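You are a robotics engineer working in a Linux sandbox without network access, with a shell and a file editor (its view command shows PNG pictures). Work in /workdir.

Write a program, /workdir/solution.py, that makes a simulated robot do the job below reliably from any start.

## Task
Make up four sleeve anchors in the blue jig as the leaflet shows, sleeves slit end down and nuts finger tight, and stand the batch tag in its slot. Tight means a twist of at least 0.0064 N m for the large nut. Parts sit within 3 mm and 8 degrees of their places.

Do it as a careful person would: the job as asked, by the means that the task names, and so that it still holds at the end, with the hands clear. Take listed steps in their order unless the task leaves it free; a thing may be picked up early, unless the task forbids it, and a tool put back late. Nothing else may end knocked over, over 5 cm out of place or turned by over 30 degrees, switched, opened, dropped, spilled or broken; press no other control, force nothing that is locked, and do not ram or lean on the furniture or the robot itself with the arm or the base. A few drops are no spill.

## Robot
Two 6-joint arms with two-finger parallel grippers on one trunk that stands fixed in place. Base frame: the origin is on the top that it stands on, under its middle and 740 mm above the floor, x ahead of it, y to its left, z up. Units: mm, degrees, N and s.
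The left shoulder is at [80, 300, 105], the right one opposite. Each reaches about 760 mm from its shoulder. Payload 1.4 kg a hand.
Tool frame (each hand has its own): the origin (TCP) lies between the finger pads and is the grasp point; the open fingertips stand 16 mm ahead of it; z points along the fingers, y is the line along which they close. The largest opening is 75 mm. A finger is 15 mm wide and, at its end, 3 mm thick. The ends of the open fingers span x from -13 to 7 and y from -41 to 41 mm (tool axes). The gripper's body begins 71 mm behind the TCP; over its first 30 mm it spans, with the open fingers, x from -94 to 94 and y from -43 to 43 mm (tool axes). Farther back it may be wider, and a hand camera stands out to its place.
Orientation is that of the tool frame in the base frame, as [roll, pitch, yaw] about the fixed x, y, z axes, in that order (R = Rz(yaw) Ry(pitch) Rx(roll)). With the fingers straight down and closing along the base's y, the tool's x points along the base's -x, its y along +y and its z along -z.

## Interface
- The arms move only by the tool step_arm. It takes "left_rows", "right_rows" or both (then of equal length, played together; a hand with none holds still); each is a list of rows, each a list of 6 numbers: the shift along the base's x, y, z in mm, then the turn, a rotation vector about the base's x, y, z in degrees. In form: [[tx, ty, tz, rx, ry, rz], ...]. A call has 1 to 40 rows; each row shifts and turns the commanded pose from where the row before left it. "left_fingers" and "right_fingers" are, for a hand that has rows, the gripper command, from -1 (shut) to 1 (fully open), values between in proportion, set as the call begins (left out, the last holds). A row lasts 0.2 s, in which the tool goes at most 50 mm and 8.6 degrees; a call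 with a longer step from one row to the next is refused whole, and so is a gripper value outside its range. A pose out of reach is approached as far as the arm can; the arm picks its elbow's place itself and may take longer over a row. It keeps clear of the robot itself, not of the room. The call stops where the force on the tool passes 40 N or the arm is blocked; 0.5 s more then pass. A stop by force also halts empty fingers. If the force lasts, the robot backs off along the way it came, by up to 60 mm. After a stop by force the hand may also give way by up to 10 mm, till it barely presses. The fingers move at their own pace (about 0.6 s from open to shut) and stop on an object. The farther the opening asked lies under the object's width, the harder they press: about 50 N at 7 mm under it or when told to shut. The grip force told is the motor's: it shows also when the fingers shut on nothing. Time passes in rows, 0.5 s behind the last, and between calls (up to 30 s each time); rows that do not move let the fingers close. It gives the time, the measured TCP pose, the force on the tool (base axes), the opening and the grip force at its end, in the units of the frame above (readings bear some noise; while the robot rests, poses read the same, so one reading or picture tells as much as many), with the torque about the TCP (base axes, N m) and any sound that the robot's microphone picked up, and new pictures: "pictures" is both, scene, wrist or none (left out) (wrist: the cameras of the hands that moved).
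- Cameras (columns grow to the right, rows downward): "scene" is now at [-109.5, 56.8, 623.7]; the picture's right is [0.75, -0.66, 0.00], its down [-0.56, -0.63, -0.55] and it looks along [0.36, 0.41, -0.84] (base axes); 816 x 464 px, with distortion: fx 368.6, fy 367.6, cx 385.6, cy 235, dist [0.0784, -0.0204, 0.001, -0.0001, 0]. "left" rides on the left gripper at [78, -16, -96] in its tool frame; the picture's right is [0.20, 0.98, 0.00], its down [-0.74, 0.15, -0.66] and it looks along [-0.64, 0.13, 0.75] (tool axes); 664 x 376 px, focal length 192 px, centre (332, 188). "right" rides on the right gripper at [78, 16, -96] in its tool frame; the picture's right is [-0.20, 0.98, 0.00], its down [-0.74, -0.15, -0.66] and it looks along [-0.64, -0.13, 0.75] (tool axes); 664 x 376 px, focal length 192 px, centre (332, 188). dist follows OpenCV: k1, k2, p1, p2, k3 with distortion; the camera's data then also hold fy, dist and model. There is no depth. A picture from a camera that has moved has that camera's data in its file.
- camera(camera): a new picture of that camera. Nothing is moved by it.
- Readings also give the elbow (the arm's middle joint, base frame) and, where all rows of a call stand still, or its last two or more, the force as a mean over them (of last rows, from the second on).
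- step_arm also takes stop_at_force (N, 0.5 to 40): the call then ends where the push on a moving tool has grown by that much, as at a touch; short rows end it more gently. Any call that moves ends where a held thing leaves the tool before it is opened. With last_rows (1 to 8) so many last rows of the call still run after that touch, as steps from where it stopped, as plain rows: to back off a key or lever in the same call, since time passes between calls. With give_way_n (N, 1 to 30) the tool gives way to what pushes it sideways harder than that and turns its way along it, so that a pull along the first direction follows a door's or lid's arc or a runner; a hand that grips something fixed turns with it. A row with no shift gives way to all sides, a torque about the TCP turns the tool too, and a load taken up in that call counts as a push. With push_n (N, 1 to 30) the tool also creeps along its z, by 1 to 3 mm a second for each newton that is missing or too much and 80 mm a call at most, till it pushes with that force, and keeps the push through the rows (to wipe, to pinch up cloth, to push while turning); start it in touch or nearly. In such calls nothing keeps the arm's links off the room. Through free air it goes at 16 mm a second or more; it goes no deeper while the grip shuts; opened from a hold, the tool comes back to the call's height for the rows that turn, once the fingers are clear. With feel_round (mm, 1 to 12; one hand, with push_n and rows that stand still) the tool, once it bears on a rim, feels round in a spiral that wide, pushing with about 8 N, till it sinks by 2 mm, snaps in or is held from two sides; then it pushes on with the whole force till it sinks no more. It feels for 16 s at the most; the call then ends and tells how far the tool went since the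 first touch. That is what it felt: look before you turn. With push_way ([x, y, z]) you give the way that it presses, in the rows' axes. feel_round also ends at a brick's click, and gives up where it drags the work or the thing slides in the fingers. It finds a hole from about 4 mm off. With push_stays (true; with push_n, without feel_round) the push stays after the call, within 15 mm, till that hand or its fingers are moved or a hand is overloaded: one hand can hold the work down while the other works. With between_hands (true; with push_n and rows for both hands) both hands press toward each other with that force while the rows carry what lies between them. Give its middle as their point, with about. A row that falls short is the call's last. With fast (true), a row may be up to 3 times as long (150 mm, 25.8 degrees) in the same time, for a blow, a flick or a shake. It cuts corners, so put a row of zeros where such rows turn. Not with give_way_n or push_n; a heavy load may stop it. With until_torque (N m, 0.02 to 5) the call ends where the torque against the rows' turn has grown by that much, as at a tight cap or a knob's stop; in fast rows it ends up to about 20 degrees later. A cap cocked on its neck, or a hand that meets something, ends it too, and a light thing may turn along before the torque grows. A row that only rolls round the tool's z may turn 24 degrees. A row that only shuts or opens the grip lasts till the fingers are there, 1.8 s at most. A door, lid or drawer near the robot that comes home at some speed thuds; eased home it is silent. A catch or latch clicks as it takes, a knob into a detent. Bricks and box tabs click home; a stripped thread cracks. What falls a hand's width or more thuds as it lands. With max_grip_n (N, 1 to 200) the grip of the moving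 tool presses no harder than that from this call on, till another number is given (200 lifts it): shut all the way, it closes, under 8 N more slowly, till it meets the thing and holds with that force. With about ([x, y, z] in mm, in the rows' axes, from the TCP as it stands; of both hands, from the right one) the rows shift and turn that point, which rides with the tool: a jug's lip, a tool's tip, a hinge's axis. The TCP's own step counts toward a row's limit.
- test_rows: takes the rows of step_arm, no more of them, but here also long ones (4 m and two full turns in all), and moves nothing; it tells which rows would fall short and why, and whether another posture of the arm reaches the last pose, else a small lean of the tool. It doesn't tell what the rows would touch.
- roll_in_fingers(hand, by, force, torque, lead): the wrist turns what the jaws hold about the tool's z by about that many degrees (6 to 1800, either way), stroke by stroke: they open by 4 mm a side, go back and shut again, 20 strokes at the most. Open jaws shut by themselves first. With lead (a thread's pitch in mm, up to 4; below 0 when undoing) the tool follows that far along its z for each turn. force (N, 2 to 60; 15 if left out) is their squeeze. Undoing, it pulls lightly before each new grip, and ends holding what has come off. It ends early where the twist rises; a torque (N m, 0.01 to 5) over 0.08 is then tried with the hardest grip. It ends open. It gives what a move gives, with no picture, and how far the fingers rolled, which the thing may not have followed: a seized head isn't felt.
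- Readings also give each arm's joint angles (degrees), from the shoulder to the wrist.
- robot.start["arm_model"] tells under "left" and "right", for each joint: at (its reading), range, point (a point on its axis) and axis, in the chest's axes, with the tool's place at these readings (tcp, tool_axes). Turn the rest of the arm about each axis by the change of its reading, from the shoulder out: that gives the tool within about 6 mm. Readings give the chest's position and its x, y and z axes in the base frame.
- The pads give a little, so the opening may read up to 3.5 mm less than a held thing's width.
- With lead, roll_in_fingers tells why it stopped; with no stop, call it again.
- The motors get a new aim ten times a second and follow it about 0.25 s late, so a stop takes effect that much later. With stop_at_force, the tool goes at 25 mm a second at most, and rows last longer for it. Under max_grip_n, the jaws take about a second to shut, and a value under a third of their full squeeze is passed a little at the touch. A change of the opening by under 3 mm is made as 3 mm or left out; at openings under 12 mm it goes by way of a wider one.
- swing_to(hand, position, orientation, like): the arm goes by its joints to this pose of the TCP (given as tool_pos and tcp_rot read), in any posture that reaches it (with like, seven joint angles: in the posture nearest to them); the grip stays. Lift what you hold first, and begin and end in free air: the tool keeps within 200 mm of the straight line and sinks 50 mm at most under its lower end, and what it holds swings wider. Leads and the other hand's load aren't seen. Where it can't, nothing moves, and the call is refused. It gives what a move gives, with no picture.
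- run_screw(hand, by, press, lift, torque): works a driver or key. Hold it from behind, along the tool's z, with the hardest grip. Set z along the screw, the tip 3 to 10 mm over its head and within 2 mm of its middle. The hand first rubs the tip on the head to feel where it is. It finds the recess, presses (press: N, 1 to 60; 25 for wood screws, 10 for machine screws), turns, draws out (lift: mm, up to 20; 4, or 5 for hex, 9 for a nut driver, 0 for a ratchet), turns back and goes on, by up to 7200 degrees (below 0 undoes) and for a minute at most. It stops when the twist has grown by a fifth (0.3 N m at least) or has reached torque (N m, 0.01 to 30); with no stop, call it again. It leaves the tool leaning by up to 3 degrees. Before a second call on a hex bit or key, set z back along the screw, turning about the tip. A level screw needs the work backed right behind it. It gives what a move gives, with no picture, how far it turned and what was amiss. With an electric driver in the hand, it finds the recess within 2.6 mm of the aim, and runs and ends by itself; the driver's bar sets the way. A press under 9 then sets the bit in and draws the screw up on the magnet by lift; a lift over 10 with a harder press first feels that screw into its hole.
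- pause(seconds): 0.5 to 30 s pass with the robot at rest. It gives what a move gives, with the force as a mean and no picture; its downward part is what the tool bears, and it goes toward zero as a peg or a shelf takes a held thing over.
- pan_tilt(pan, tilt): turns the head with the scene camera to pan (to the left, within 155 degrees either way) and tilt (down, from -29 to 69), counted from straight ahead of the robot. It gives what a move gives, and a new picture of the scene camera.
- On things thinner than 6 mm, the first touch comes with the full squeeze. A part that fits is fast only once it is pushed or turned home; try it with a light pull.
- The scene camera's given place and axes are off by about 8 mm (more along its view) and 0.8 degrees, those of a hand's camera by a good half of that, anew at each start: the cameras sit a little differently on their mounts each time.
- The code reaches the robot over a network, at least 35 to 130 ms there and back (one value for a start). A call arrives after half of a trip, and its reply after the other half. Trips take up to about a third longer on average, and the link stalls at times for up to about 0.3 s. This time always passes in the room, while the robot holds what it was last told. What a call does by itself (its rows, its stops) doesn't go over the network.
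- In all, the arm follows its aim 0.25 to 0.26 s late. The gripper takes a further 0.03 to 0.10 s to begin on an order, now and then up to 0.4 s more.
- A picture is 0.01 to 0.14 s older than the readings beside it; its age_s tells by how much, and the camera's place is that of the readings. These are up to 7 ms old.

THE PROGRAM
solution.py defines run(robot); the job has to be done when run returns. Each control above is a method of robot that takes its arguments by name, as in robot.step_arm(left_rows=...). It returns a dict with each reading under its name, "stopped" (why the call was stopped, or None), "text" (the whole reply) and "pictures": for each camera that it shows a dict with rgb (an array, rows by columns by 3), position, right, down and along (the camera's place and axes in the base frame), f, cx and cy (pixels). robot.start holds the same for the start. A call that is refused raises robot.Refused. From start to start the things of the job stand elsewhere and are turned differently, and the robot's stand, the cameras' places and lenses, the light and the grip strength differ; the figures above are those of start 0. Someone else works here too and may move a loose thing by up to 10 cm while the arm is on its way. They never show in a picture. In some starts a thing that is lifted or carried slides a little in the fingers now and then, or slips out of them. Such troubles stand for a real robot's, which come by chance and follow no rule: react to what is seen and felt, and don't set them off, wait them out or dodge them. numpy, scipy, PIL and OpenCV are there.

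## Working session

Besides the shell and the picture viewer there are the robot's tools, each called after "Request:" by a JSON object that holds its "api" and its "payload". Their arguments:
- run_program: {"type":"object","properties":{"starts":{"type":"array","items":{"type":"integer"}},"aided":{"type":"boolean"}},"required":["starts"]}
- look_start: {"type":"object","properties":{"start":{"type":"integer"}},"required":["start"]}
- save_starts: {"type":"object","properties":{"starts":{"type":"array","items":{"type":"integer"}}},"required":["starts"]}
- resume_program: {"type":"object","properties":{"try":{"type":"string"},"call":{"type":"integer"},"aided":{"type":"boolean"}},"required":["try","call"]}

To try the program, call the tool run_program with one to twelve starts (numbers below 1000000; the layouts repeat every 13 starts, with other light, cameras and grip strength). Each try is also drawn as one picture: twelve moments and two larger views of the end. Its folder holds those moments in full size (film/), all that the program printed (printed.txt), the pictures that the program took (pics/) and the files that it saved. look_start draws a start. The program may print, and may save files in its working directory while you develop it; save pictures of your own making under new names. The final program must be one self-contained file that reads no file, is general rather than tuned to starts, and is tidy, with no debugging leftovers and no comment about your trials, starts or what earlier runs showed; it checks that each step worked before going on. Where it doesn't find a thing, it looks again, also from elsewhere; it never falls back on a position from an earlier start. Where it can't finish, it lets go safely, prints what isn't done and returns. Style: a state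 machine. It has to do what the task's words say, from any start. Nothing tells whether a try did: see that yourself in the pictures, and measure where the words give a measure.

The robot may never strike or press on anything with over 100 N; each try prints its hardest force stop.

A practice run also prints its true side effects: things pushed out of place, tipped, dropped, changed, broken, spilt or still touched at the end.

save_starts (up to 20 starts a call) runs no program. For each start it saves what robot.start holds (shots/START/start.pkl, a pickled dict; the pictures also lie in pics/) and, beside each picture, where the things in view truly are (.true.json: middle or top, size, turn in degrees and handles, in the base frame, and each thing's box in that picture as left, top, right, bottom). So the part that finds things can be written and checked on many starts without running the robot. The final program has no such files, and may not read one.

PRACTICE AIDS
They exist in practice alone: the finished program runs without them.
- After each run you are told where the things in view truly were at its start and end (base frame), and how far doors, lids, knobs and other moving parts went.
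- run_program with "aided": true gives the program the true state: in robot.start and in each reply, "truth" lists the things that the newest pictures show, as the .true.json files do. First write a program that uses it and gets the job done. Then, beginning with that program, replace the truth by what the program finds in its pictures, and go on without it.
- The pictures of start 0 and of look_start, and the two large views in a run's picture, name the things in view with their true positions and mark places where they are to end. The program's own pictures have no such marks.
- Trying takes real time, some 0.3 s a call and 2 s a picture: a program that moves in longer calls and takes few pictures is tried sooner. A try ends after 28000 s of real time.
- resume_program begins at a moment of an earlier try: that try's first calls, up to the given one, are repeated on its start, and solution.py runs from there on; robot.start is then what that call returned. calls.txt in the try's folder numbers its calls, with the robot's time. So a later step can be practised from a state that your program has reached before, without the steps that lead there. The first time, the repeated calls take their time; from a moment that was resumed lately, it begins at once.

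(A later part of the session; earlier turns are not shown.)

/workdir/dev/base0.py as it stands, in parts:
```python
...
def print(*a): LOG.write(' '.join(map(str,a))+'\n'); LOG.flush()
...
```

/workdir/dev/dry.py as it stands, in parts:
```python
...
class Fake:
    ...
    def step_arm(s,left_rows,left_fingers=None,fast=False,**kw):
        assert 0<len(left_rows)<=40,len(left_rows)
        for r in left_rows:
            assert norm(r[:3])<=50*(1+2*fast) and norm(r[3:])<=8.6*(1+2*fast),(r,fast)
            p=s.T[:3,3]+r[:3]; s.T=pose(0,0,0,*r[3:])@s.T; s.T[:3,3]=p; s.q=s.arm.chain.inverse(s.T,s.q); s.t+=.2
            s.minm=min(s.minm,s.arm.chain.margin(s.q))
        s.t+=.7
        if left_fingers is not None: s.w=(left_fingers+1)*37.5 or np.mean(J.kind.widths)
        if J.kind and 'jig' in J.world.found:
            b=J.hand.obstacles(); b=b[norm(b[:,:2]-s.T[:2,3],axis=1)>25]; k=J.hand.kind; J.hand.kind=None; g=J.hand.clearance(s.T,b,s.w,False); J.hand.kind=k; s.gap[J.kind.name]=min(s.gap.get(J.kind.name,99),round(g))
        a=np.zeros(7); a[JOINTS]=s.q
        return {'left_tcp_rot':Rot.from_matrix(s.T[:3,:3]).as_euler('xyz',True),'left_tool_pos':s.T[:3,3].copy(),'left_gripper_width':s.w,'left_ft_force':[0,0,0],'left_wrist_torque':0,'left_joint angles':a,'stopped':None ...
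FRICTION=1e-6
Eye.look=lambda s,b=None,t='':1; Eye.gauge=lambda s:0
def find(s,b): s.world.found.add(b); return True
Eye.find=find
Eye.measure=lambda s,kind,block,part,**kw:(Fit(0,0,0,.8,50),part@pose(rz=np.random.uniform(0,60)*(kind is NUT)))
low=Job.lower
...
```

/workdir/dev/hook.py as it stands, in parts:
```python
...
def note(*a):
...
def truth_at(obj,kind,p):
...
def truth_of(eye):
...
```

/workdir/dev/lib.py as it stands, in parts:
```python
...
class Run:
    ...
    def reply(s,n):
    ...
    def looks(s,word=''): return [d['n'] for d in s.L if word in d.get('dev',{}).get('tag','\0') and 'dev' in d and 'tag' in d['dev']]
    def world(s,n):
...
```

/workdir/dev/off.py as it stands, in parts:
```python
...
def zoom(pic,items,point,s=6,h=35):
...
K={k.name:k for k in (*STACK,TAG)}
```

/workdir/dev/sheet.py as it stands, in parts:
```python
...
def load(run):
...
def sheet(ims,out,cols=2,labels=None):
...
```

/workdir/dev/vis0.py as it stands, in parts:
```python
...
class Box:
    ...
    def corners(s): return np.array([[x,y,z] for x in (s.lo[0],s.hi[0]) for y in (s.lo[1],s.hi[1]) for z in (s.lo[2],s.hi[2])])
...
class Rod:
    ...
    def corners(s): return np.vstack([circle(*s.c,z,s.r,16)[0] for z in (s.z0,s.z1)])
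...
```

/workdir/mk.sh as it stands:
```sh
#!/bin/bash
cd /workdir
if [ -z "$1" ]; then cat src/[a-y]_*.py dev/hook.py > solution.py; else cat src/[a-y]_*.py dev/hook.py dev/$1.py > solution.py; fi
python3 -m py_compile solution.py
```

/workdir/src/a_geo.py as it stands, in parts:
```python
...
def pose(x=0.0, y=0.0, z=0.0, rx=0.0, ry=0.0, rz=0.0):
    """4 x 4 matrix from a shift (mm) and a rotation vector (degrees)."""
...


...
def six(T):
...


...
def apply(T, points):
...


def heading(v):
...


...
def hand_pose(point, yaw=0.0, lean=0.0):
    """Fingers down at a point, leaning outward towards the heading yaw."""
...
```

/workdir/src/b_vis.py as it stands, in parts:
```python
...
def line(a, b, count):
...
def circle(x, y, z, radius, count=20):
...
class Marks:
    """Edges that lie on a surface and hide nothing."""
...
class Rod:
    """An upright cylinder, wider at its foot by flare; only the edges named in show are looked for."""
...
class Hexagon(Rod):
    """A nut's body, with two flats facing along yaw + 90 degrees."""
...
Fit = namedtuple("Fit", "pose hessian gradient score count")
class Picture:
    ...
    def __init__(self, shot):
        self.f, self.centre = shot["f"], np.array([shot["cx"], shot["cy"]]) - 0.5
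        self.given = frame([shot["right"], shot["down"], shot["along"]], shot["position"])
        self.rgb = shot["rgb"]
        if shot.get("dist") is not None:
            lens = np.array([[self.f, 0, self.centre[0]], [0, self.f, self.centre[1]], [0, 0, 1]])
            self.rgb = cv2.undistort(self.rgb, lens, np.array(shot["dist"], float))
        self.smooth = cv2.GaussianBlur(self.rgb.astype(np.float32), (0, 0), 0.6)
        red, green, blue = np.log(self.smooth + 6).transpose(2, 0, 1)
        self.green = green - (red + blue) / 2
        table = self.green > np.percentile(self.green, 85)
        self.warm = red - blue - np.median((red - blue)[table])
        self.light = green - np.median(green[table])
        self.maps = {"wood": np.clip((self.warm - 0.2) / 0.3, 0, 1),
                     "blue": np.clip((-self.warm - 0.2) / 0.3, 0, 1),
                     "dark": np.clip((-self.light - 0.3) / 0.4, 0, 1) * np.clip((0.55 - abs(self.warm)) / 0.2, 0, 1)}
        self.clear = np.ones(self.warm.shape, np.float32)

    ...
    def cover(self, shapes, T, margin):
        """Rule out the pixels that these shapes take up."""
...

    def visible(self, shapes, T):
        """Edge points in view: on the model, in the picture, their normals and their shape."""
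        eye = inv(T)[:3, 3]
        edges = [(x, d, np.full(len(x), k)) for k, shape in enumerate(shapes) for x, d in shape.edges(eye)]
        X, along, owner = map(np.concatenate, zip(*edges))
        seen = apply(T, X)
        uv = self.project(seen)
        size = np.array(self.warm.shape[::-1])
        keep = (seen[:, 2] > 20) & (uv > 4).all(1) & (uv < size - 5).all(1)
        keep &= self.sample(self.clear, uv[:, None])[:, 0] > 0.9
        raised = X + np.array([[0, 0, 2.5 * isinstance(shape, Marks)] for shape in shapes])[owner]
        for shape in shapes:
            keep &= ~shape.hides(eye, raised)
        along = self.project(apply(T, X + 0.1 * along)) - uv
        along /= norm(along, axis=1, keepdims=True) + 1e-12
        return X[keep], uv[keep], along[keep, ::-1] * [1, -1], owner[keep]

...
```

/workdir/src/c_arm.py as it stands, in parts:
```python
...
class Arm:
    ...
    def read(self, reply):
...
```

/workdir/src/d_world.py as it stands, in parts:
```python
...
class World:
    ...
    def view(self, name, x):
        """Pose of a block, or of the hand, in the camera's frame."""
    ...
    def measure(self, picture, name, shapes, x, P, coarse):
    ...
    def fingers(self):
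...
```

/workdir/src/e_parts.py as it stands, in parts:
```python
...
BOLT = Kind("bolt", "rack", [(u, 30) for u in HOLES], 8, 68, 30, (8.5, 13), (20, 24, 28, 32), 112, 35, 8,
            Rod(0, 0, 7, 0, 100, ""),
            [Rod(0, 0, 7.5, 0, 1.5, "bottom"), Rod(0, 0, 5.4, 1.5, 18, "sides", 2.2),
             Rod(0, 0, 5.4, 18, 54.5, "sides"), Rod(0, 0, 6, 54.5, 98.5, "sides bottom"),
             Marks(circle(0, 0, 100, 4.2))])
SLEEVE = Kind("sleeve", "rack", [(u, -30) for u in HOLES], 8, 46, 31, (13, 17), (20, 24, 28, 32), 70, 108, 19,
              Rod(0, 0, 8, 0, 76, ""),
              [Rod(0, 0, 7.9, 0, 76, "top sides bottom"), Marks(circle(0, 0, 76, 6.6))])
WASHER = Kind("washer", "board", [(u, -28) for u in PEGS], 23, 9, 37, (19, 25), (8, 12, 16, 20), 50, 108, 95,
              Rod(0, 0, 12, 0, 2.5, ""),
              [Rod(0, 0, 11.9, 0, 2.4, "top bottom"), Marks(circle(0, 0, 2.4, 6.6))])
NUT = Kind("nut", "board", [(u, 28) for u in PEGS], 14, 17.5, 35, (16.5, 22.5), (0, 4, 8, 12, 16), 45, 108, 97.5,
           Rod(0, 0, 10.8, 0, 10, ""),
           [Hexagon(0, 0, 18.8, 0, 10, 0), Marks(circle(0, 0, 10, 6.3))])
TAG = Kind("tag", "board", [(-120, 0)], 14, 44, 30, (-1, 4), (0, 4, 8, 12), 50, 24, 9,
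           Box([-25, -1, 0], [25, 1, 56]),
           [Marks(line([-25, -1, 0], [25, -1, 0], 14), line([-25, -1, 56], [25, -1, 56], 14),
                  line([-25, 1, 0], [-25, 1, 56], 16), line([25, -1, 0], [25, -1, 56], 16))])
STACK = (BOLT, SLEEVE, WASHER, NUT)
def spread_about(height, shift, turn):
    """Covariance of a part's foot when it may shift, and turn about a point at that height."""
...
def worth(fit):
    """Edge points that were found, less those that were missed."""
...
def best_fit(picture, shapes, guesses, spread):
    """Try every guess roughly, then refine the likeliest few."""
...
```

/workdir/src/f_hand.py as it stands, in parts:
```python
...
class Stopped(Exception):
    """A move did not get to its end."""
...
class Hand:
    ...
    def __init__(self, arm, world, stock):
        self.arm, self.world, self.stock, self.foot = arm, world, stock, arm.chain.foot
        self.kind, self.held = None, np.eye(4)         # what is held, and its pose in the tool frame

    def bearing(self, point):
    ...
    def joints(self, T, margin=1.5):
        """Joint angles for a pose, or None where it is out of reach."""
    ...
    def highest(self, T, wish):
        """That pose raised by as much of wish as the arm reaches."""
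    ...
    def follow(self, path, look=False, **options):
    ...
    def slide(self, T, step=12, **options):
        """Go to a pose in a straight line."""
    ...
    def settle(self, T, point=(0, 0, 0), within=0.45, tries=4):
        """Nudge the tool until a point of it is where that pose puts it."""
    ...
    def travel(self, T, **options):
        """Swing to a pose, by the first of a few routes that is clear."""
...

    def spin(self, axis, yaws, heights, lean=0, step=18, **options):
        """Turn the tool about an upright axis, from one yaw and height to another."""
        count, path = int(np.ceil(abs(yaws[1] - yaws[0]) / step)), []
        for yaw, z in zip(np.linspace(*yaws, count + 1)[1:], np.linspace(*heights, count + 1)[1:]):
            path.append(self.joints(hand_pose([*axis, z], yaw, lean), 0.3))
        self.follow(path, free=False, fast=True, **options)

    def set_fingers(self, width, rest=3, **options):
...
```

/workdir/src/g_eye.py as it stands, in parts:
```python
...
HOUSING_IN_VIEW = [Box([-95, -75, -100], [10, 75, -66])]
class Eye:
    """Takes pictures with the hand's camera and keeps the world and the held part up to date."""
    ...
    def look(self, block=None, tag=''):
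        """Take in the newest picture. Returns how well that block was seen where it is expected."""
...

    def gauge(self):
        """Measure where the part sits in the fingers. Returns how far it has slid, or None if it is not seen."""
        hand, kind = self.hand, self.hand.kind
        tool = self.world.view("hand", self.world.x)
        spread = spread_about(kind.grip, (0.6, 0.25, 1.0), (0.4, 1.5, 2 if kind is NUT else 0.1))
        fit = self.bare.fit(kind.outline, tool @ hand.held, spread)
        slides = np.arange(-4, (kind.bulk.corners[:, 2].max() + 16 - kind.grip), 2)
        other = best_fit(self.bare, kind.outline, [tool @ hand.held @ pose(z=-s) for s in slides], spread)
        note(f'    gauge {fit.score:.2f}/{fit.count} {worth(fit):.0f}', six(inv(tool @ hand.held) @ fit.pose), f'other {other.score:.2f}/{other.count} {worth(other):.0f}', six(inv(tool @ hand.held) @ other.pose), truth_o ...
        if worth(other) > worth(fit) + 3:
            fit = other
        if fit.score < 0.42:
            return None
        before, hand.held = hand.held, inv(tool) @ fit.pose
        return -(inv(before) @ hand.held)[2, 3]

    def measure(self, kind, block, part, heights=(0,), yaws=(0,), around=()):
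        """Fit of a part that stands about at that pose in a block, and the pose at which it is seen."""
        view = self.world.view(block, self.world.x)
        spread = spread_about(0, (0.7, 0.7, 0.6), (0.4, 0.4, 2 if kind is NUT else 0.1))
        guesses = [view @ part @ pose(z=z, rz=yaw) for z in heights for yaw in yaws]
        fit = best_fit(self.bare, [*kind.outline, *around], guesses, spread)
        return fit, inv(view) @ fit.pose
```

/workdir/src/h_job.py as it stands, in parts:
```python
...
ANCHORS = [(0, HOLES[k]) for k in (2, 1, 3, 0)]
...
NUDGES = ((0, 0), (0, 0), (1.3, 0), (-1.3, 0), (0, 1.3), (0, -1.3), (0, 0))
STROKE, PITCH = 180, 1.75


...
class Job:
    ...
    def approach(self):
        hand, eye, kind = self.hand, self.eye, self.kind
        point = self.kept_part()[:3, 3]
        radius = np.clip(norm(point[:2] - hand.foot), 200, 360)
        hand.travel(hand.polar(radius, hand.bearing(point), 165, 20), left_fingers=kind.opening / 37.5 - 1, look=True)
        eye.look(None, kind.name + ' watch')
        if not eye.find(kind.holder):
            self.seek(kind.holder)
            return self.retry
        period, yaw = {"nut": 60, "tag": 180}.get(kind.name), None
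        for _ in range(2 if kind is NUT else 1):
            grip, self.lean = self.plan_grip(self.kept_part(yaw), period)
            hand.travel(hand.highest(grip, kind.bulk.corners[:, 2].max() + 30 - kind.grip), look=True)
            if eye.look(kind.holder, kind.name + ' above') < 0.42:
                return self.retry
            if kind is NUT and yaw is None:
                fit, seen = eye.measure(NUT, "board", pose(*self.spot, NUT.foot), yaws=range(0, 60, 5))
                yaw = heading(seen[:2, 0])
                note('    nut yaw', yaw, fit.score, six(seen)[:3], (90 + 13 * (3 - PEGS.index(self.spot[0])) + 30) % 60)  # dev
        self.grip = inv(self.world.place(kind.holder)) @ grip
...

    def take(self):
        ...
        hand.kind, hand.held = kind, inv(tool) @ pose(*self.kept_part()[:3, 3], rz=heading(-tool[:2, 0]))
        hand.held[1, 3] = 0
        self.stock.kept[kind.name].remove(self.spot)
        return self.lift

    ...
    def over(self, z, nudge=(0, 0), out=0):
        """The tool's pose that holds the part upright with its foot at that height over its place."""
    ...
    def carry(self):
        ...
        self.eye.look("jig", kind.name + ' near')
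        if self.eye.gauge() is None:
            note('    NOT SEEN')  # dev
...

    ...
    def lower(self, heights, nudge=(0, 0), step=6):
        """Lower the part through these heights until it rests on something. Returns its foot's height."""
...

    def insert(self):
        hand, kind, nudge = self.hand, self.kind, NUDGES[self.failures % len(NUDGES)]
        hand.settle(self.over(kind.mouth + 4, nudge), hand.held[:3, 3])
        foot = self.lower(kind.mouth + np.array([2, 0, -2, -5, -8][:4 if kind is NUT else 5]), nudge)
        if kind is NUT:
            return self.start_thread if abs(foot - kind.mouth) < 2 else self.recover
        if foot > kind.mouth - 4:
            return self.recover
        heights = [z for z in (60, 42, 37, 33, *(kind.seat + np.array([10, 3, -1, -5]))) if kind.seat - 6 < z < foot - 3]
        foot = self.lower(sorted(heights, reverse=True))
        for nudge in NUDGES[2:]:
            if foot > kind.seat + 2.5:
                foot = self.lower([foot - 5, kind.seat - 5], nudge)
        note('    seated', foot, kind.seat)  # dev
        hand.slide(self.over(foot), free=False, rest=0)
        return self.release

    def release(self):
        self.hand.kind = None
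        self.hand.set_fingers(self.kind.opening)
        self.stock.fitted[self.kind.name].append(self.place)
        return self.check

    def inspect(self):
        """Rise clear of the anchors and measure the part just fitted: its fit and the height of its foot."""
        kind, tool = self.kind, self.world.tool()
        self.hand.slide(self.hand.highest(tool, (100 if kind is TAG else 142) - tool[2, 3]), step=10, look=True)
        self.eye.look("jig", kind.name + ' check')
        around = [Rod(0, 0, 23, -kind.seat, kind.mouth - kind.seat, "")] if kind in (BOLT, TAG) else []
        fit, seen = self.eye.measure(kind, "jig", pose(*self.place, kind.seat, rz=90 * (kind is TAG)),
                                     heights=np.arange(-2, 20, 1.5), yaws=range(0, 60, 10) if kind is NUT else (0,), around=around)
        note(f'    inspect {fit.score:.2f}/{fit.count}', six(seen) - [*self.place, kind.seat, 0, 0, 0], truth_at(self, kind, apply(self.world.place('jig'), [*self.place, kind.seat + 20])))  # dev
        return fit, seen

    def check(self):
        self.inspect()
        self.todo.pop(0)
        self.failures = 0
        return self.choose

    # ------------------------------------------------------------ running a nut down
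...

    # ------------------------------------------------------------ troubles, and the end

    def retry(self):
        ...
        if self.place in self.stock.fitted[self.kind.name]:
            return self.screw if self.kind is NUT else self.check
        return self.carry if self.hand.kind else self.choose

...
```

View /workdir/tmp/a.png

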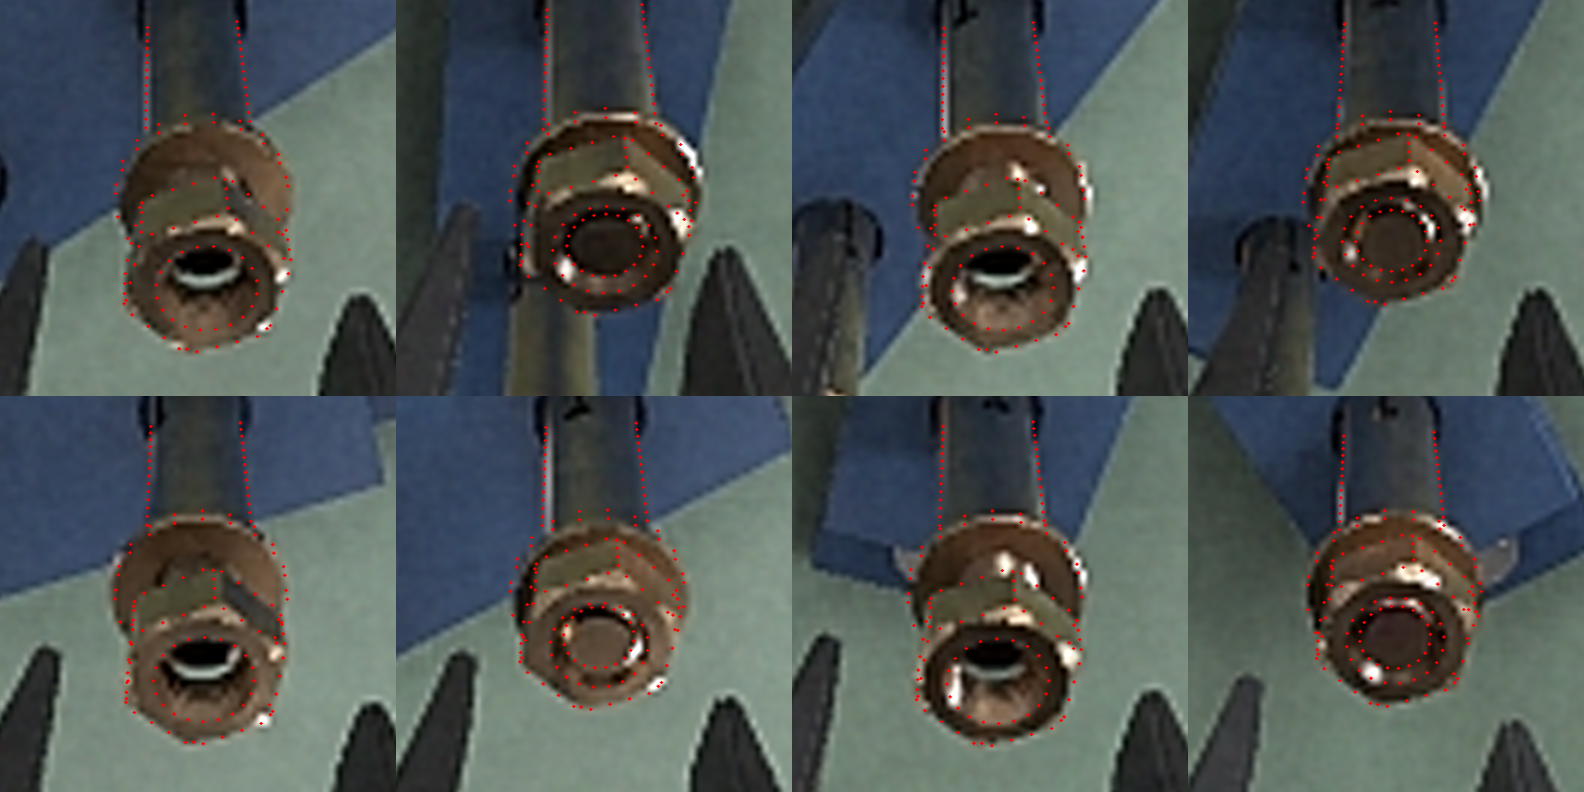

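```bash
cd /workdir; cat > dev/t22.py <<'E'
exec(open('/workdir/dev/lib.py').read())
R=Run('016'); ims=[]
def model(g,yaw):
    return [Hexagon(0,0,18.8,g,10+g,yaw),Marks(circle(0,0,10+g,6.3)),Rod(0,0,11.9,-2.4,0,'top bottom'),Rod(0,0,7.9,-60,-2.4,'sides')]+([Marks(circle(0,0,10,4.6))] if g<3 else [])
for k,n in enumerate(R.looks('nut check')):
    W,pic,d=R.world(n); tool=W.view('hand',W.x); pic.cover(W.fingers()+HOUSING_IN_VIEW,tool,1)
    place=ANCHORS[k//2]; view=W.view('jig',W.x)@pose(*place,98)
    sp=spread_about(-70,(0.5,0.5,1.0),(0.8,0.8,2))
    out=[]; t0=time.time()
    for g in np.arange(-1,4,0.5) if k%2 else np.arange(7,12,0.5):
        f=best_fit(pic,model(g,0),[view@pose(z=z,rz=y) for y in range(0,60,6) for z in (0,2,4)],sp); out.append((worth(f),g,f))
    w,g,f=max(out,key=lambda o:o[0]); print(n,[int(o[0]) for o in out],g,'%.2f'%f.score,six(inv(view)@f.pose),time.time()-t0)
    ims.append(zoom(pic,[(model(g,0),f.pose)],f.pose[:3,3],s=6,h=33))
sheet(ims,'/workdir/tmp/a.png',4)
E
python3 dev/t22.py; python3 - <<'E'
import json,glob
for t in json.load(open(glob.glob('/workdir/shots/1/pics/*scene.true.json')[0]))['things']: print(t)
E
```

```text
392 [31, 33, 32, 35, 35, 35, 32, 32, 32, 33] 8.5 0.63 [ 0.49 -0.49  2.29  0.4   0.26 12.17] 0.6506171226501465
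455 [41, 51, 54, 55, 53, 54, 51, 49, 45, 41] 0.5 0.73 [ 0.76  0.03  1.84  0.11  0.42 24.13] 0.654987096786499
481 [34, 35, 36, 34, 36, 35, 34, 33, 34, 33] 8.0 0.64 [ 0.09 -0.15  3.9   0.12  0.13 53.6 ] 0.6280980110168457
543 [39, 47, 48, 46, 47, 44, 44, 41, 34, 29] 0.0 0.68 [ 0.62 -0.83  0.39  0.66  0.19 41.83] 0.6554009914398193
570 [41, 42, 42, 42, 44, 43, 43, 44, 42, 42] 9.0 0.70 [ 0.4   0.13  2.17 -0.05  0.29 30.14] 0.5943987369537354
632 [41, 47, 46, 45, 46, 48, 47, 44, 35, 34] 1.5 0.67 [ 0.66 -0.38  0.28  0.22  0.44 18.21] 0.6978166103363037
654 [34, 32, 32, 34, 36, 35, 32, 33, 31, 31] 9.0 0.63 [ 0.25 -0.55  2.08  0.42  0.03 36.41] 0.6748733520507812
715 [47, 54, 58, 59, 57, 55, 50, 45, 38, 30] 0.5 0.75 [ 0.91 -0.25  1.85  0.31  0.42 47.85] 0.7378091812133789
{'name': 'long anchor bolt', 'centre': [330.0, 58.0, 58.0], 'size': [16.0, 16.0, 100.0], 'yaw': 115.0, 'tilt': 0, 'foot_top_z': [8.0, 108.0], 'box': [508, 262, 528, 288]}
{'name': 'long slit sleeve', 'centre': [355.0, 3.0, 46.0], 'size': [16.0, 16.0, 76.0], 'yaw': 125.0, 'tilt': 0, 'foot_top_z': [8.0, 84.0], 'box': [540, 273, 560, 294]}
{'name': 'large washer', 'centre': [356.0, 565.0, 24.0], 'size': [24.0, 24.0, 2.0], 'yaw': 93.0, 'tilt': 0, 'foot_top_z': [23.0, 26.0]}
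{'name': 'long anchor bolt', 'centre': [280.0, 34.0, 58.0], 'size': [16.0, 16.0, 100.0], 'yaw': 115.0, 'tilt': 0, 'foot_top_z': [8.0, 108.0], 'box': [508, 287, 529, 314]}
{'name': 'long slit sleeve', 'centre': [305.0, -20.0, 46.0], 'size': [16.0, 16.0, 76.0], 'yaw': 90.0, 'tilt': 0, 'foot_top_z': [8.0, 84.0], 'box': [542, 300, 563, 321]}
{'name': 'large washer', 'centre': [300.0, 562.0, 24.0], 'size': [24.0, 24.0, 2.0], 'yaw': 93.0, 'tilt': 0, 'foot_top_z': [23.0, 26.0], 'box': [319, 184, 328, 191]}
{'name': 'long anchor bolt', 'centre': [229.0, 11.0, 58.0], 'size': [16.0, 16.0, 100.0], 'yaw': 115.0, 'tilt': 0, 'foot_top_z': [8.0, 108.0], 'box': [508, 317, 531, 342]}
{'name': 'long slit sleeve', 'centre': [254.0, -44.0, 46.0], 'size': [16.0, 16.0, 76.0], 'yaw': 150.0, 'tilt': 0, 'foot_top_z': [8.0, 84.0], 'box': [544, 329, 566, 351]}
{'name': 'large washer', 'centre': [244.0, 560.0, 24.0], 'size': [24.0, 24.0, 2.0], 'yaw': 93.0, 'tilt': 0, 'foot_top_z': [23.0, 26.0], 'box': [304, 197, 313, 204]}
{'name': 'long anchor bolt', 'centre': [178.0, -12.0, 58.0], 'size': [16.0, 16.0, 100.0], 'yaw': 115.0, 'tilt': 0, 'foot_top_z': [8.0, 108.0], 'box': [508, 350, 532, 375]}
{'name': 'long slit sleeve', 'centre': [203.0, -67.0, 46.0], 'size': [16.0, 16.0, 76.0], 'yaw': 115.0, 'tilt': 0, 'foot_top_z': [8.0, 84.0], 'box': [545, 363, 570, 385]}
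{'name': 'large washer', 'centre': [188.0, 557.0, 24.0], 'size': [24.0, 24.0, 2.0], 'yaw': 93.0, 'tilt': 0, 'foot_top_z': [23.0, 26.0], 'box': [287, 210, 297, 218]}
{'name': 'batch tag', 'centre': [129.0, 582.0, 42.0], 'size': [50.0, 2.0, 56.0], 'yaw': 93.0, 'tilt': 0, 'foot_top_z': [14.0, 70.0], 'box': [251, 205, 273, 229]}
{'name': 'large nut', 'centre': [353.0, 621.0, 19.0], 'size': [19.0, 22.0, 10.0], 'yaw': 93.0, 'tilt': 0, 'foot_top_z': [14.0, 24.0], 'box': [318, 165, 326, 173]}
{'name': 'large nut', 'centre': [297.0, 618.0, 19.0], 'size': [19.0, 22.0, 10.0], 'yaw': 106.0, 'tilt': 0, 'foot_top_z': [14.0, 24.0], 'box': [304, 177, 313, 185]}
{'name': 'large nut', 'centre': [241.0, 615.0, 19.0], 'size': [19.0, 22.0, 10.0], 'yaw': 119.0, 'tilt': 0, 'foot_top_z': [14.0, 24.0], 'box': [288, 189, 297, 197]}
```

View /workdir/tmp/a.png

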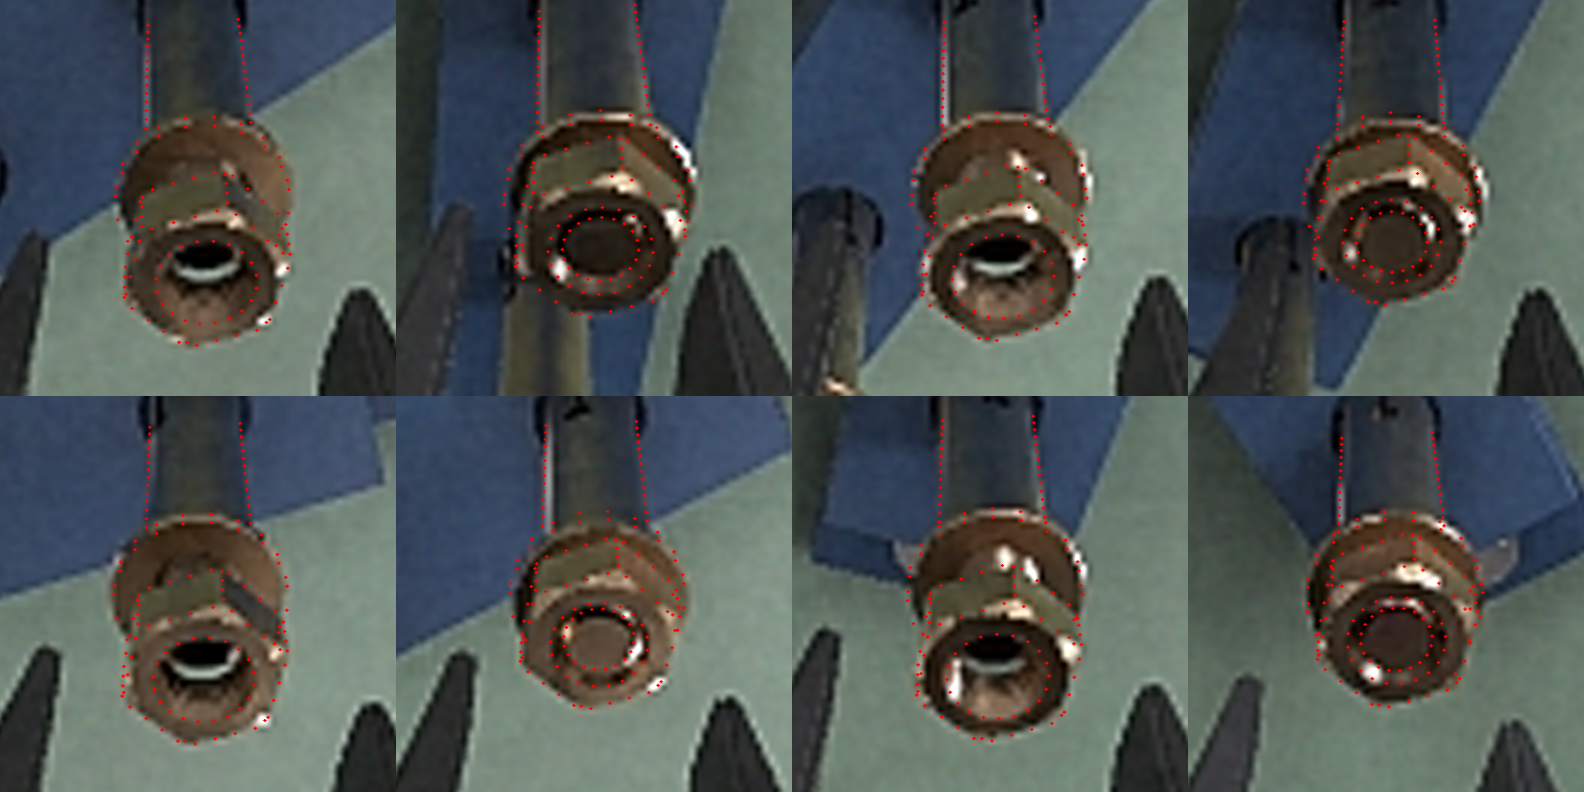

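```bash
cd /workdir; grep -E "seated|inspect" runs/016_start1/dev.txt; grep -B9 START_THREAD runs/016_start1/dev.txt | grep down; cat > dev/t23.py <<'E'
exec(open('/workdir/dev/lib.py').read())
R=Run('016')
class H: pass
def inspect(n,kind,place):
    W,pic,d=R.world(n); tool=W.view('hand',W.x); pic.cover(W.fingers()+HOUSING_IN_VIEW,tool,1)
    e=H(); e.world=W; e.bare=pic
    around = [Rod(0, 0, 23, -kind.seat, kind.mouth - kind.seat, "")] if kind in (BOLT, TAG) else []
    fit,seen=Eye.measure(e,kind,'jig',pose(*place,kind.seat),heights=np.arange(-2,20,1.5),yaws=range(0,60,10) if kind is NUT else (0,),around=around)
    return f'{kind.name} {fit.score:.2f}/{fit.count} w{worth(fit):.0f} z{seen[2,3]-kind.seat:.1f}'
for name,nxt in (('bolt',SLEEVE),('sleeve',WASHER),('washer',NUT)):
    for k,n in enumerate(R.looks(name+' check')):
        print(n,'present',inspect(n,K[name],ANCHORS[k]),'| absent',inspect(n,nxt,ANCHORS[k]), '| absent neighbour',inspect(n,K[name],ANCHORS[k+1]) if k==0 else '')
E
python3 dev/t23.py
```

```text
    seated 8.57 8
    inspect 0.67/79 [-0.31 -0.07  2.34 -0.08 -0.06 -0.  ] ('TRUTH', [215.0, 338.0, 58.0], 153.0, 0)
    seated 9.05 8
    inspect 0.80/80 [-0.34 -0.38  2.15  0.22 -0.09  0.  ] ('TRUTH', [215.0, 282.0, 58.0], -152.0, 0)
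    seated 8.22 8
    inspect 0.90/79 [-0.19 -0.1   2.42  0.05 -0.04 -0.  ] ('TRUTH', [215.0, 394.0, 58.0], 152.0, 0)
    seated 7.79 8
    inspect 0.86/80 [-0.48 -0.31  2.07  0.29 -0.15 -0.  ] ('TRUTH', [215.0, 226.0, 58.0], 171.0, 0)
    seated 19.97 19
    inspect 0.58/103 [ 0.17  0.09  1.07 -0.05  0.08 -0.  ] ('TRUTH', [214.0, 338.0, 57.0], 151.0, 0)
    seated 19.83 19
    inspect 0.50/103 [-0.03  0.08  1.03  0.02  0.04 -0.  ] ('TRUTH', [214.0, 282.0, 57.0], -116.0, 1)
    seated 20.17 19
    inspect 0.59/103 [-0.14  0.33  2.31 -0.08 -0.07 -0.  ] ('TRUTH', [215.0, 394.0, 57.0], 126.0, 0)
    seated 19.65 19
    inspect 0.64/103 [ 0.08 -0.1   0.94  0.08  0.04 -0.  ] ('TRUTH', [215.0, 226.0, 57.0], -175.0, 0)
    seated 94.49 95
    inspect 0.69/50 [ 0.02  0.11  1.01 -0.    0.01 -0.  ] ('TRUTH', [214.0, 338.0, 96.0], 34.0, 0)
    seated 95.88 95
    inspect 0.77/51 [ 0.43 -0.26 -0.28  0.01  0.    0.  ] ('TRUTH', [214.0, 282.0, 96.0], 31.0, 0)
    seated 95.46 95
    inspect 0.68/50 [-0.23  0.26  0.99 -0.    0.   -0.  ] ('TRUTH', [214.0, 394.0, 96.0], 76.0, 0)
    seated 95.20 95
    inspect 0.65/51 [-0.05  0.22  0.96 -0.   -0.    0.  ] ('TRUTH', [214.0, 227.0, 96.0], 26.0, 0)
    inspect 0.64/76 [ 0.24 -0.48 11.7   0.02  0.   10.72] 
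    inspect 0.65/76 [ 0.6  -0.13  2.56  0.01  0.02 20.6 ] 
    inspect 0.70/75 [-0.11  0.03 12.89  0.01 -0.   50.45] ('TRUTH', [215.0, 282.0, 112.0], -38.0, 0)
    inspect 0.71/76 [ 0.19 -0.03  2.48 -0.   -0.01 40.26] ('TRUTH', [215.0, 282.0, 103.0], -49.0, 0)
    inspect 0.70/76 [ 0.43  0.19 11.66 -0.01  0.02 30.16] ('TRUTH', [215.0, 394.0, 112.0], 1.0, 0)
    inspect 0.68/76 [-0.    0.15  3.91 -0.   -0.01 19.75] ('TRUTH', [215.0, 394.0, 103.0], -11.0, 0)
    inspect 0.58/76 [ 0.18 -0.46 11.7   0.04  0.   39.82] ('TRUTH', [215.0, 226.0, 112.0], -55.0, 0)
    inspect 0.64/76 [ 0.56 -0.26  2.48  0.02  0.01 40.3 ] ('TRUTH', [215.0, 226.0, 103.0], -43.0, 0)
    seated 3.78 9
    inspect 0.62/45 [ 0.17  0.01  4.    0.03  0.05 90.  ] ('TRUTH', [205.0, 465.0, 42.0], 89.0, 17)
    down 110 err [0.81 0.03 0.82]
    down 108 err [ 0.33 -0.16  1.03]
    down 106 err [0.09 0.06 2.85]
    down 103 err [-0.09  0.05  5.77]
    down 110 err [-0.07  0.3   0.17]
    down 108 err [1.03 0.09 0.41]
    down 106 err [1.04 0.4  2.31]
    down 103 err [ 0.4  -0.1   5.44]
    down 110 err [0.57 0.45 0.61]
    down 108 err [0.4  0.42 1.21]
    down 106 err [1.18 1.66 2.03]
    down 103 err [0.85 1.01 4.88]
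    down 110 err [ 0.64 -0.59  0.01]
    down 108 err [ 0.3  -0.46  0.09]
    down 106 err [ 0.6 -0.2  2.1]
    down 103 err [-0.1  -0.44  4.94]
38 present bolt 0.67/79 w25 z2.3 | absent sleeve 0.28/103 w-7 z12.9 | absent neighbour bolt 0.06/80 w-23 z7.0
66 present bolt 0.80/80 w36 z2.1 | absent sleeve 0.29/103 w-6 z11.5 | absent neighbour 
97 present bolt 0.90/79 w43 z2.4 | absent sleeve 0.26/103 w-9 z12.9 | absent neighbour 
130 present bolt 0.86/80 w41 z2.1 | absent sleeve 0.25/103 w-10 z11.5 | absent neighbour 
162 present sleeve 0.58/103 w24 z1.1 | absent washer 0.34/50 w-1 z5.6 | absent neighbour sleeve 0.27/104 w-9 z4.0
195 present sleeve 0.50/103 w16 z1.0 | absent washer 0.29/50 w-3 z-1.9 | absent neighbour 
225 present sleeve 0.59/103 w25 z2.3 | absent washer 0.31/50 w-2 z-0.6 | absent neighbour 
260 present sleeve 0.64/103 w30 z0.9 | absent washer 0.30/50 w-2 z2.6 | absent neighbour 
289 present washer 0.69/50 w17 z1.0 | absent nut 0.34/76 w-1 z-2.0 | absent neighbour washer 0.32/50 w-2 z8.6
314 present washer 0.77/51 w21 z-0.3 | absent nut 0.38/76 w2 z-2.2 | absent neighbour 
340 present washer 0.68/50 w17 z1.0 | absent nut 0.38/74 w2 z-2.3 | absent neighbour 
368 present washer 0.65/51 w15 z1.0 | absent nut 0.38/76 w2 z-2.1 | absent neighbour 
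```

```bash
cd /workdir; python3 - <<'E'
import re
def sub(f,a,b):
    s=open(f).read(); assert s.count(a)==1,(f,a,s.count(a)); open(f,'w').write(s.replace(a,b))
sub('src/b_vis.py','''        self.green = green - (red + blue) / 2
        table = self.green > np.percentile(self.green, 85)
''','''        hue = green - (red + blue) / 2
        table = hue > np.percentile(hue, 85)
        self.green = hue - np.median(hue[table])
''')
sub('src/b_vis.py','''    def visible(self, shapes, T):''','''    def only_green(self):
        """This picture with all ruled out that is not next to a strong green."""
        other = copy(self)
        other.clear = cv2.dilate(np.float32(self.green > 0.15), np.ones((5, 5)))
        return other

    def visible(self, shapes, T):''')
sub('src/e_parts.py','''[Marks(line([-25, -1, 0], [25, -1, 0], 14), line([-25, -1, 56], [25, -1, 56], 14),
                  line([-25, 1, 0], [-25, 1, 56], 16), line([25, -1, 0], [25, -1, 56], 16))])''','''[Marks(line([-25, -1, 0], [25, -1, 0], 16), line([-25, 1, 56], [25, 1, 56], 16),
                  line([-25, 1, 0], [-25, 1, 56], 18), line([25, -1, 0], [25, -1, 56], 18))])''')
sub('src/f_hand.py','''        self.kind, self.held = None, np.eye(4)         # what is held, and its pose in the tool frame
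''','''        self.kind = None                               # what is held
        self.taken = self.held = np.eye(4)             # its pose in the tool frame, at first and now
''')
sub('src/f_hand.py','''    def spin(self, axis, yaws, heights, lean=0, step=18, **options):
        """Turn the tool about an upright axis, from one yaw and height to another."""
        count, path = int(np.ceil(abs(yaws[1] - yaws[0]) / step)), []
        for yaw, z in zip(np.linspace(*yaws, count + 1)[1:], np.linspace(*heights, count + 1)[1:]):
            path.append(self.joints(hand_pose([*axis, z], yaw, lean), 0.3))
        self.follow(path, free=False, fast=True, **options)
''','''    def spin(self, points, yaws, lean=0, step=18, **options):
        """Turn the tool about the upright, from one point and yaw to another."""
        count = int(np.ceil(abs(yaws[1] - yaws[0]) / step)) + 1
        path = [self.joints(hand_pose(point, yaw, lean), 0.3)
                for point, yaw in zip(np.linspace(*points, count), np.linspace(*yaws, count))]
        self.follow(path[1:], free=False, fast=True, **options)

    def twist(self, count):
        """Mean of some readings of the torque about the upright."""
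        total = 0.0
        for _ in range(count):
            self.arm.follow([], free=False)
            total += self.arm.reply["left_wrist_torque"][2]
        return total / count
''')
s=open('src/f_hand.py').read().rstrip('\n')+'''


class Winder:
    """Turns a nut down by half turns. The aim at either end of a stroke is corrected by its last miss."""

    PITCH, GRIP, OPENING = 1.75, 20.5, 28

    def __init__(self, hand, axis, height):
        self.hand, self.axis, self.height = hand, axis, height
        self.yaws, self.bias = hand.bearing(axis) + np.array([90, -90]), np.zeros((2, 3))

    def point(self):
        return np.r_[self.axis, self.height + self.GRIP]

    def miss(self):
        return self.hand.world.tool()[:3, 3] - self.point()

    def begin(self):
        """Come down on the nut from above."""
        hand, above = self.hand, np.r_[self.axis, 134]
        hand.slide(hand_pose(above, heading(-hand.world.tool()[:2, 0])), left_fingers=self.OPENING / 37.5 - 1, rest=0)
        hand.spin((above, above), (heading(-hand.world.tool()[:2, 0]) + 1, self.yaws[0]))
        hand.slide(hand_pose(self.point(), self.yaws[0]), step=6)
        hand.settle(hand_pose(self.point(), self.yaws[0]), within=0.6, tries=2)

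    def turn(self, press, squeeze):
        """Shut the fingers and turn, aiming lower than the nut by press."""
        start, self.height = self.point(), max(NUT.seat, self.height - self.PITCH / 2)
        self.hand.set_fingers(0, rest=1, max_grip_n=squeeze)
        if self.hand.arm.width < NUT.widths[0]:
            self.hand.set_fingers(self.OPENING)
            raise Stopped("no nut between the fingers")
        self.hand.spin(self.bias + [start, self.point()] - [0, 0, press], self.yaws)
        note('    stroke', self.height, self.miss(), self.bias.ravel(), self.hand.arm.force, self.hand.arm.reply['left_wrist_torque'], self.hand.arm.width)  # dev

    def ease(self):
        self.hand.slide(hand_pose(self.point() + self.bias[1], self.yaws[1]), free=False, rest=0)

    def let_go(self):
        self.hand.set_fingers(self.OPENING, rest=1)
        self.bias[1, :2] -= 0.6 * self.miss()[:2]

    def turn_back(self):
        self.hand.spin(self.bias[::-1] + self.point(), self.yaws[::-1], step=24)
        note('    back', self.miss())  # dev
        self.bias[0] -= 0.7 * self.miss()
        self.bias[1, 2] = self.bias[0, 2]


'''
open('src/f_hand.py','w').write(s)
s=open('src/g_eye.py').read(); s=s[:s.index('    def gauge(self):')]+'''    def gauge(self):
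        """Measure where the part sits in the fingers. Returns whether it was seen there."""
        hand, kind = self.hand, self.hand.kind
        picture = self.bare.only_green() if kind is TAG else self.bare
        tool = self.world.view("hand", self.world.x)
        spread = spread_about(kind.grip, (0.6, 0.25, 1.0), (0.4, 1.5, 2 if kind is NUT else 0.1))
        fit = picture.fit(kind.outline, tool @ hand.taken @ pose(z=(inv(hand.taken) @ hand.held)[2, 3]), spread)
        slides = np.arange(-4, (kind.bulk.corners[:, 2].max() + 16 - kind.grip), 2)
        other = best_fit(picture, kind.outline, [tool @ hand.taken @ pose(z=-s) for s in slides], spread)
        note(f'    gauge {fit.score:.2f}/{fit.count} {worth(fit):.0f}', six(inv(tool @ hand.taken) @ fit.pose), f'other {other.score:.2f}/{other.count} {worth(other):.0f}', six(inv(tool @ hand.taken) @ other.pose), truth_of(self))  # dev
        if worth(other) > worth(fit) + 3:
            fit = other
        if fit.score > 0.42:
            hand.held = inv(tool) @ fit.pose
        return fit.score > 0.42

    def measure(self, kind, block, guesses, around=()):
        """Fit of a part that has about one of these poses in a block, and the pose at which it is seen."""
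        picture = self.bare.only_green() if kind is TAG else self.bare
        view = self.world.view(block, self.world.x)
        spread = spread_about(0, (0.7, 0.7, 0.6), {"nut": (0.4, 0.4, 2), "tag": (2, 2, 1)}.get(kind.name, (0.4, 0.4, 0.1)))
        fit = best_fit(picture, [*kind.outline, *around], [view @ guess for guess in guesses], spread)
        return fit, inv(view) @ fit.pose
'''
open('src/g_eye.py','w').write(s)
f='src/h_job.py'
sub(f,'''STROKE, PITCH = 180, 1.75
''','''TIGHT = 0.0064         # N m
''')
sub(f,'''eye.measure(NUT, "board", pose(*self.spot, NUT.foot), yaws=range(0, 60, 5))''','''eye.measure(NUT, "board", [pose(*self.spot, NUT.foot, rz=a) for a in range(0, 60, 5)])''')
sub(f,'''        hand.held[1, 3] = 0
''','''        hand.held[1, 3] = 0
        hand.taken = hand.held
''')
sub(f,'''        if self.eye.gauge() is None:''','''        if not self.eye.gauge():''')
s=open(f).read()
a=s.index('    def insert(self):'); b=s.index('    # ------------------------------------------------------------ troubles')
s=s[:a]+'''    def insert(self):
        hand, kind, nudge = self.hand, self.kind, NUDGES[self.failures % len(NUDGES)]
        hand.settle(self.over(kind.mouth + 4, nudge), hand.held[:3, 3])
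        foot = self.lower(kind.mouth + np.array([2, 0, -2, -5, -8]), nudge)
        if kind is NUT:
            return self.start_thread if abs(foot - kind.mouth) < 4 else self.recover
        return self.seat if foot < kind.mouth - 4 else self.recover

    def seat(self):
        hand, kind = self.hand, self.kind
        stages = {60, 42, 37, 33} if kind is SLEEVE else set()
        stages |= set(kind.seat + np.array([10, 3, -1, -5, -10, -15, -20]))
        foot = self.lower(sorted((z for z in stages if z < hand.part()[2, 3] - 3), reverse=True))
        for nudge in NUDGES[2:]:
            if foot > kind.seat + 2.5:
                foot = self.lower([foot - 5, kind.seat - 5], nudge)
        note('    seated', foot, kind.seat)  # dev
        hand.slide(self.over(foot), free=False, rest=0)
        self.let_go()
        return self.check

    def let_go(self):
        self.hand.kind = None
        self.hand.set_fingers(self.kind.opening)
        self.stock.fitted[self.kind.name].append(self.place)

    def inspect(self):
        """Rise clear of the anchors and measure the part just fitted: its fit and its pose in the jig."""
        hand, kind, tool, jig = self.hand, self.kind, self.world.tool(), self.world.place("jig")
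        hand.slide(hand.highest(tool, (100 if kind is TAG else 142) - tool[2, 3]), step=10, look=kind is not TAG)
        turns = [pose(rz=a) for a in range(0, 60 if kind is NUT else 1, 10)]
        if kind is TAG:
            hand.travel(hand_pose(apply(jig, [*self.place, 100]), heading(jig[:2, 0]), 12), look=True)
            turns = [pose(z=28, rx=a) @ pose(z=-28, rz=-90) for a in range(-24, 25, 4)]
        self.eye.look("jig", kind.name + ' check')
        around = [Rod(0, 0, 23, -kind.seat, kind.mouth - kind.seat, "")] if kind is BOLT else []
        guesses = [pose(*self.place, kind.seat + z) @ turn for z in np.arange(-2, 20, 1.5) for turn in turns]
        fit, seen = self.eye.measure(kind, "jig", guesses, around)
        note(f'    inspect {fit.score:.2f}/{fit.count}', six(seen) - [*self.place, kind.seat, 0, 0, 0], truth_at(self, kind, apply(self.world.place('jig'), [*self.place, kind.seat + 20])))  # dev
        return fit, seen

    def check(self):
        self.inspect()
        return self.done

    def done(self):
        self.todo.pop(0)
        self.failures = 0
        return self.choose

    # ------------------------------------------------------------ running a nut down

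    def axis(self):
        return apply(self.world.place("jig"), [*self.place, 0])[:2]

    def start_thread(self):
        hand, tool = self.hand, self.world.tool()
        yaw, point = heading(-tool[:2, 0]), np.r_[self.axis(), tool[2, 3]]
        hand.spin((point - [0, 0, 4], point - [0, 0, 4.6]), (yaw, yaw - 120), self.lean, step=12)
        hand.slide(pose(z=point[2] - 0.6 - self.world.tool()[2, 3]) @ self.world.tool(), free=False, rest=0)
        self.let_go()
        return self.run_down

    def run_down(self):
        fit, seen = self.inspect()
        if seen[2, 3] < NUT.seat + 5:
            return self.tighten
        winder = Winder(self.hand, self.axis(), min(seen[2, 3], NUT.mouth - 0.6))
        winder.begin()
        for stroke in range(int((winder.height - NUT.seat) / winder.PITCH * 2)):
            if stroke:
                winder.turn_back()
            winder.turn(4 if stroke < 2 else 1, 20)
            if stroke in (5, 8): note('    free twist', self.hand.twist(8) * 100)  # dev
            winder.let_go()
            if stroke in (5, 8): note('    idle twist', self.hand.twist(8) * 100)  # dev
        return self.retry

    def tighten(self):
        winder, twists = Winder(self.hand, self.axis(), NUT.seat + 1), []
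        winder.begin()
        for stroke in range(3):
            if stroke:
                winder.turn_back()
            winder.turn(10, 200)
            loaded = self.hand.twist(8)
            winder.ease()
            winder.let_go()
            twists.append(loaded - self.hand.twist(8))
            note('    twist', loaded * 100, twists[-1] * 100)  # dev
        return self.check

'''+s[b:]
s=s.replace("return self.screw if self.kind is NUT else self.check","return self.run_down if self.kind is NUT else self.check")
open(f,'w').write(s)
sub('dev/dry.py',"Eye.gauge=lambda s:0","Eye.gauge=lambda s:True")
sub('dev/dry.py',"Eye.measure=lambda s,kind,block,part,**kw:(Fit(0,0,0,.8,50),part@pose(rz=np.random.uniform(0,60)*(kind is NUT)))",
"""def measure(s,kind,block,guesses,around=()):
    part=guesses[0].copy()
    if block=='jig': part=pose(*J.place,kind.seat+(10 if kind is NUT and J.failures==0 else 0))
    return Fit(0,0,0,.8,50),part@pose(rz=np.random.uniform(0,60)*(kind is NUT))
Eye.measure=measure""")
sub('dev/dry.py',"'left_wrist_torque':0,","'left_wrist_torque':[0,0,0.03*(s.w<22)],")
E
./mk.sh; python3 dev/dry.py | grep todo
```

```text
0 8 todo 0 t 1501 calls 1002 cpu 14 margin 2.6 stops 0 gaps [13.95, 14.03, 14.43, 14.43] {'bolt': 7, 'sleeve': 3, 'washer': 13, 'nut': 11, 'tag': -1} legs [64, 0, 0]
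1 8 todo 0 t 1501 calls 1002 cpu 14 margin 3.2 stops 0 gaps [14.43, 14.44, 14.45, 14.62] {'bolt': 7, 'sleeve': 3, 'washer': 14, 'nut': 11, 'tag': -1} legs [64, 0, 0]
2 8 todo 0 t 1527 calls 1002 cpu 14 margin 2.6 stops 0 gaps [14.03, 14.05, 14.42, 14.42] {'bolt': 7, 'sleeve': 3, 'washer': 13, 'nut': 11, 'tag': -1} legs [64, 0, 0]
3 8 todo 0 t 1480 calls 1002 cpu 13 margin 2.7 stops 0 gaps [14.46, 14.5, 14.66, 14.98] {'bolt': 7, 'sleeve': 3, 'washer': 14, 'nut': 11, 'tag': -1} legs [64, 0, 0]
4 8 todo 0 t 1500 calls 1002 cpu 13 margin 3.1 stops 0 gaps [13.69, 14.62, 14.74, 14.89] {'bolt': 9, 'sleeve': 5, 'washer': 12, 'nut': 11, 'tag': -1} legs [64, 0, 0]
5 8 todo 0 t 1493 calls 1002 cpu 13 margin 3.3 stops 0 gaps [14.51, 14.72, 14.76, 14.98] {'bolt': 7, 'sleeve': 3, 'washer': 12, 'nut': 11, 'tag': -1} legs [64, 0, 0]
6 9 todo 0 t 1497 calls 1002 cpu 13 margin 3.1 stops 0 gaps [13.36, 14.54, 14.71, 14.81] {'bolt': 7, 'sleeve': 5, 'washer': 13, 'nut': 11, 'tag': -1} legs [64, 0, 0]
7 8 todo 0 t 1494 calls 1002 cpu 14 margin 3.0 stops 0 gaps [14.46, 14.71, 14.71, 14.97] {'bolt': 7, 'sleeve': 3, 'washer': 15, 'nut': 11, 'tag': -1} legs [64, 0, 0]
8 8 todo 0 t 1503 calls 1002 cpu 14 margin 2.5 stops 0 gaps [13.25, 14.06, 14.42, 14.42] {'bolt': 7, 'sleeve': 3, 'washer': 9, 'nut': 7, 'tag': -1} legs [64, 0, 0]
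9 8 todo 0 t 1483 calls 1002 cpu 14 margin 2.9 stops 0 gaps [14.42, 14.43, 14.48, 14.77] {'bolt': 7, 'sleeve': 3, 'washer': 17, 'nut': 11, 'tag': -1} legs [64, 0, 0]
10 8 todo 0 t 1504 calls 1002 cpu 14 margin 2.5 stops 0 gaps [14.02, 14.42, 14.43, 14.78] {'bolt': 7, 'sleeve': 3, 'washer': 17, 'nut': 11, 'tag': -1} legs [64, 0, 0]
11 8 todo 0 t 1499 calls 1002 cpu 14 margin 3.0 stops 0 gaps [14.42, 14.43, 14.47, 14.51] {'bolt': 7, 'sleeve': 3, 'washer': 11, 'nut': 11, 'tag': -1} legs [64, 0, 0]
12 8 todo 0 t 1489 calls 1002 cpu 15 margin 3.0 stops 0 gaps [13.41, 13.63, 14.42, 14.47] {'bolt': 7, 'sleeve': 3, 'washer': 14, 'nut': 11, 'tag': -1} legs [64, 0, 0]
```

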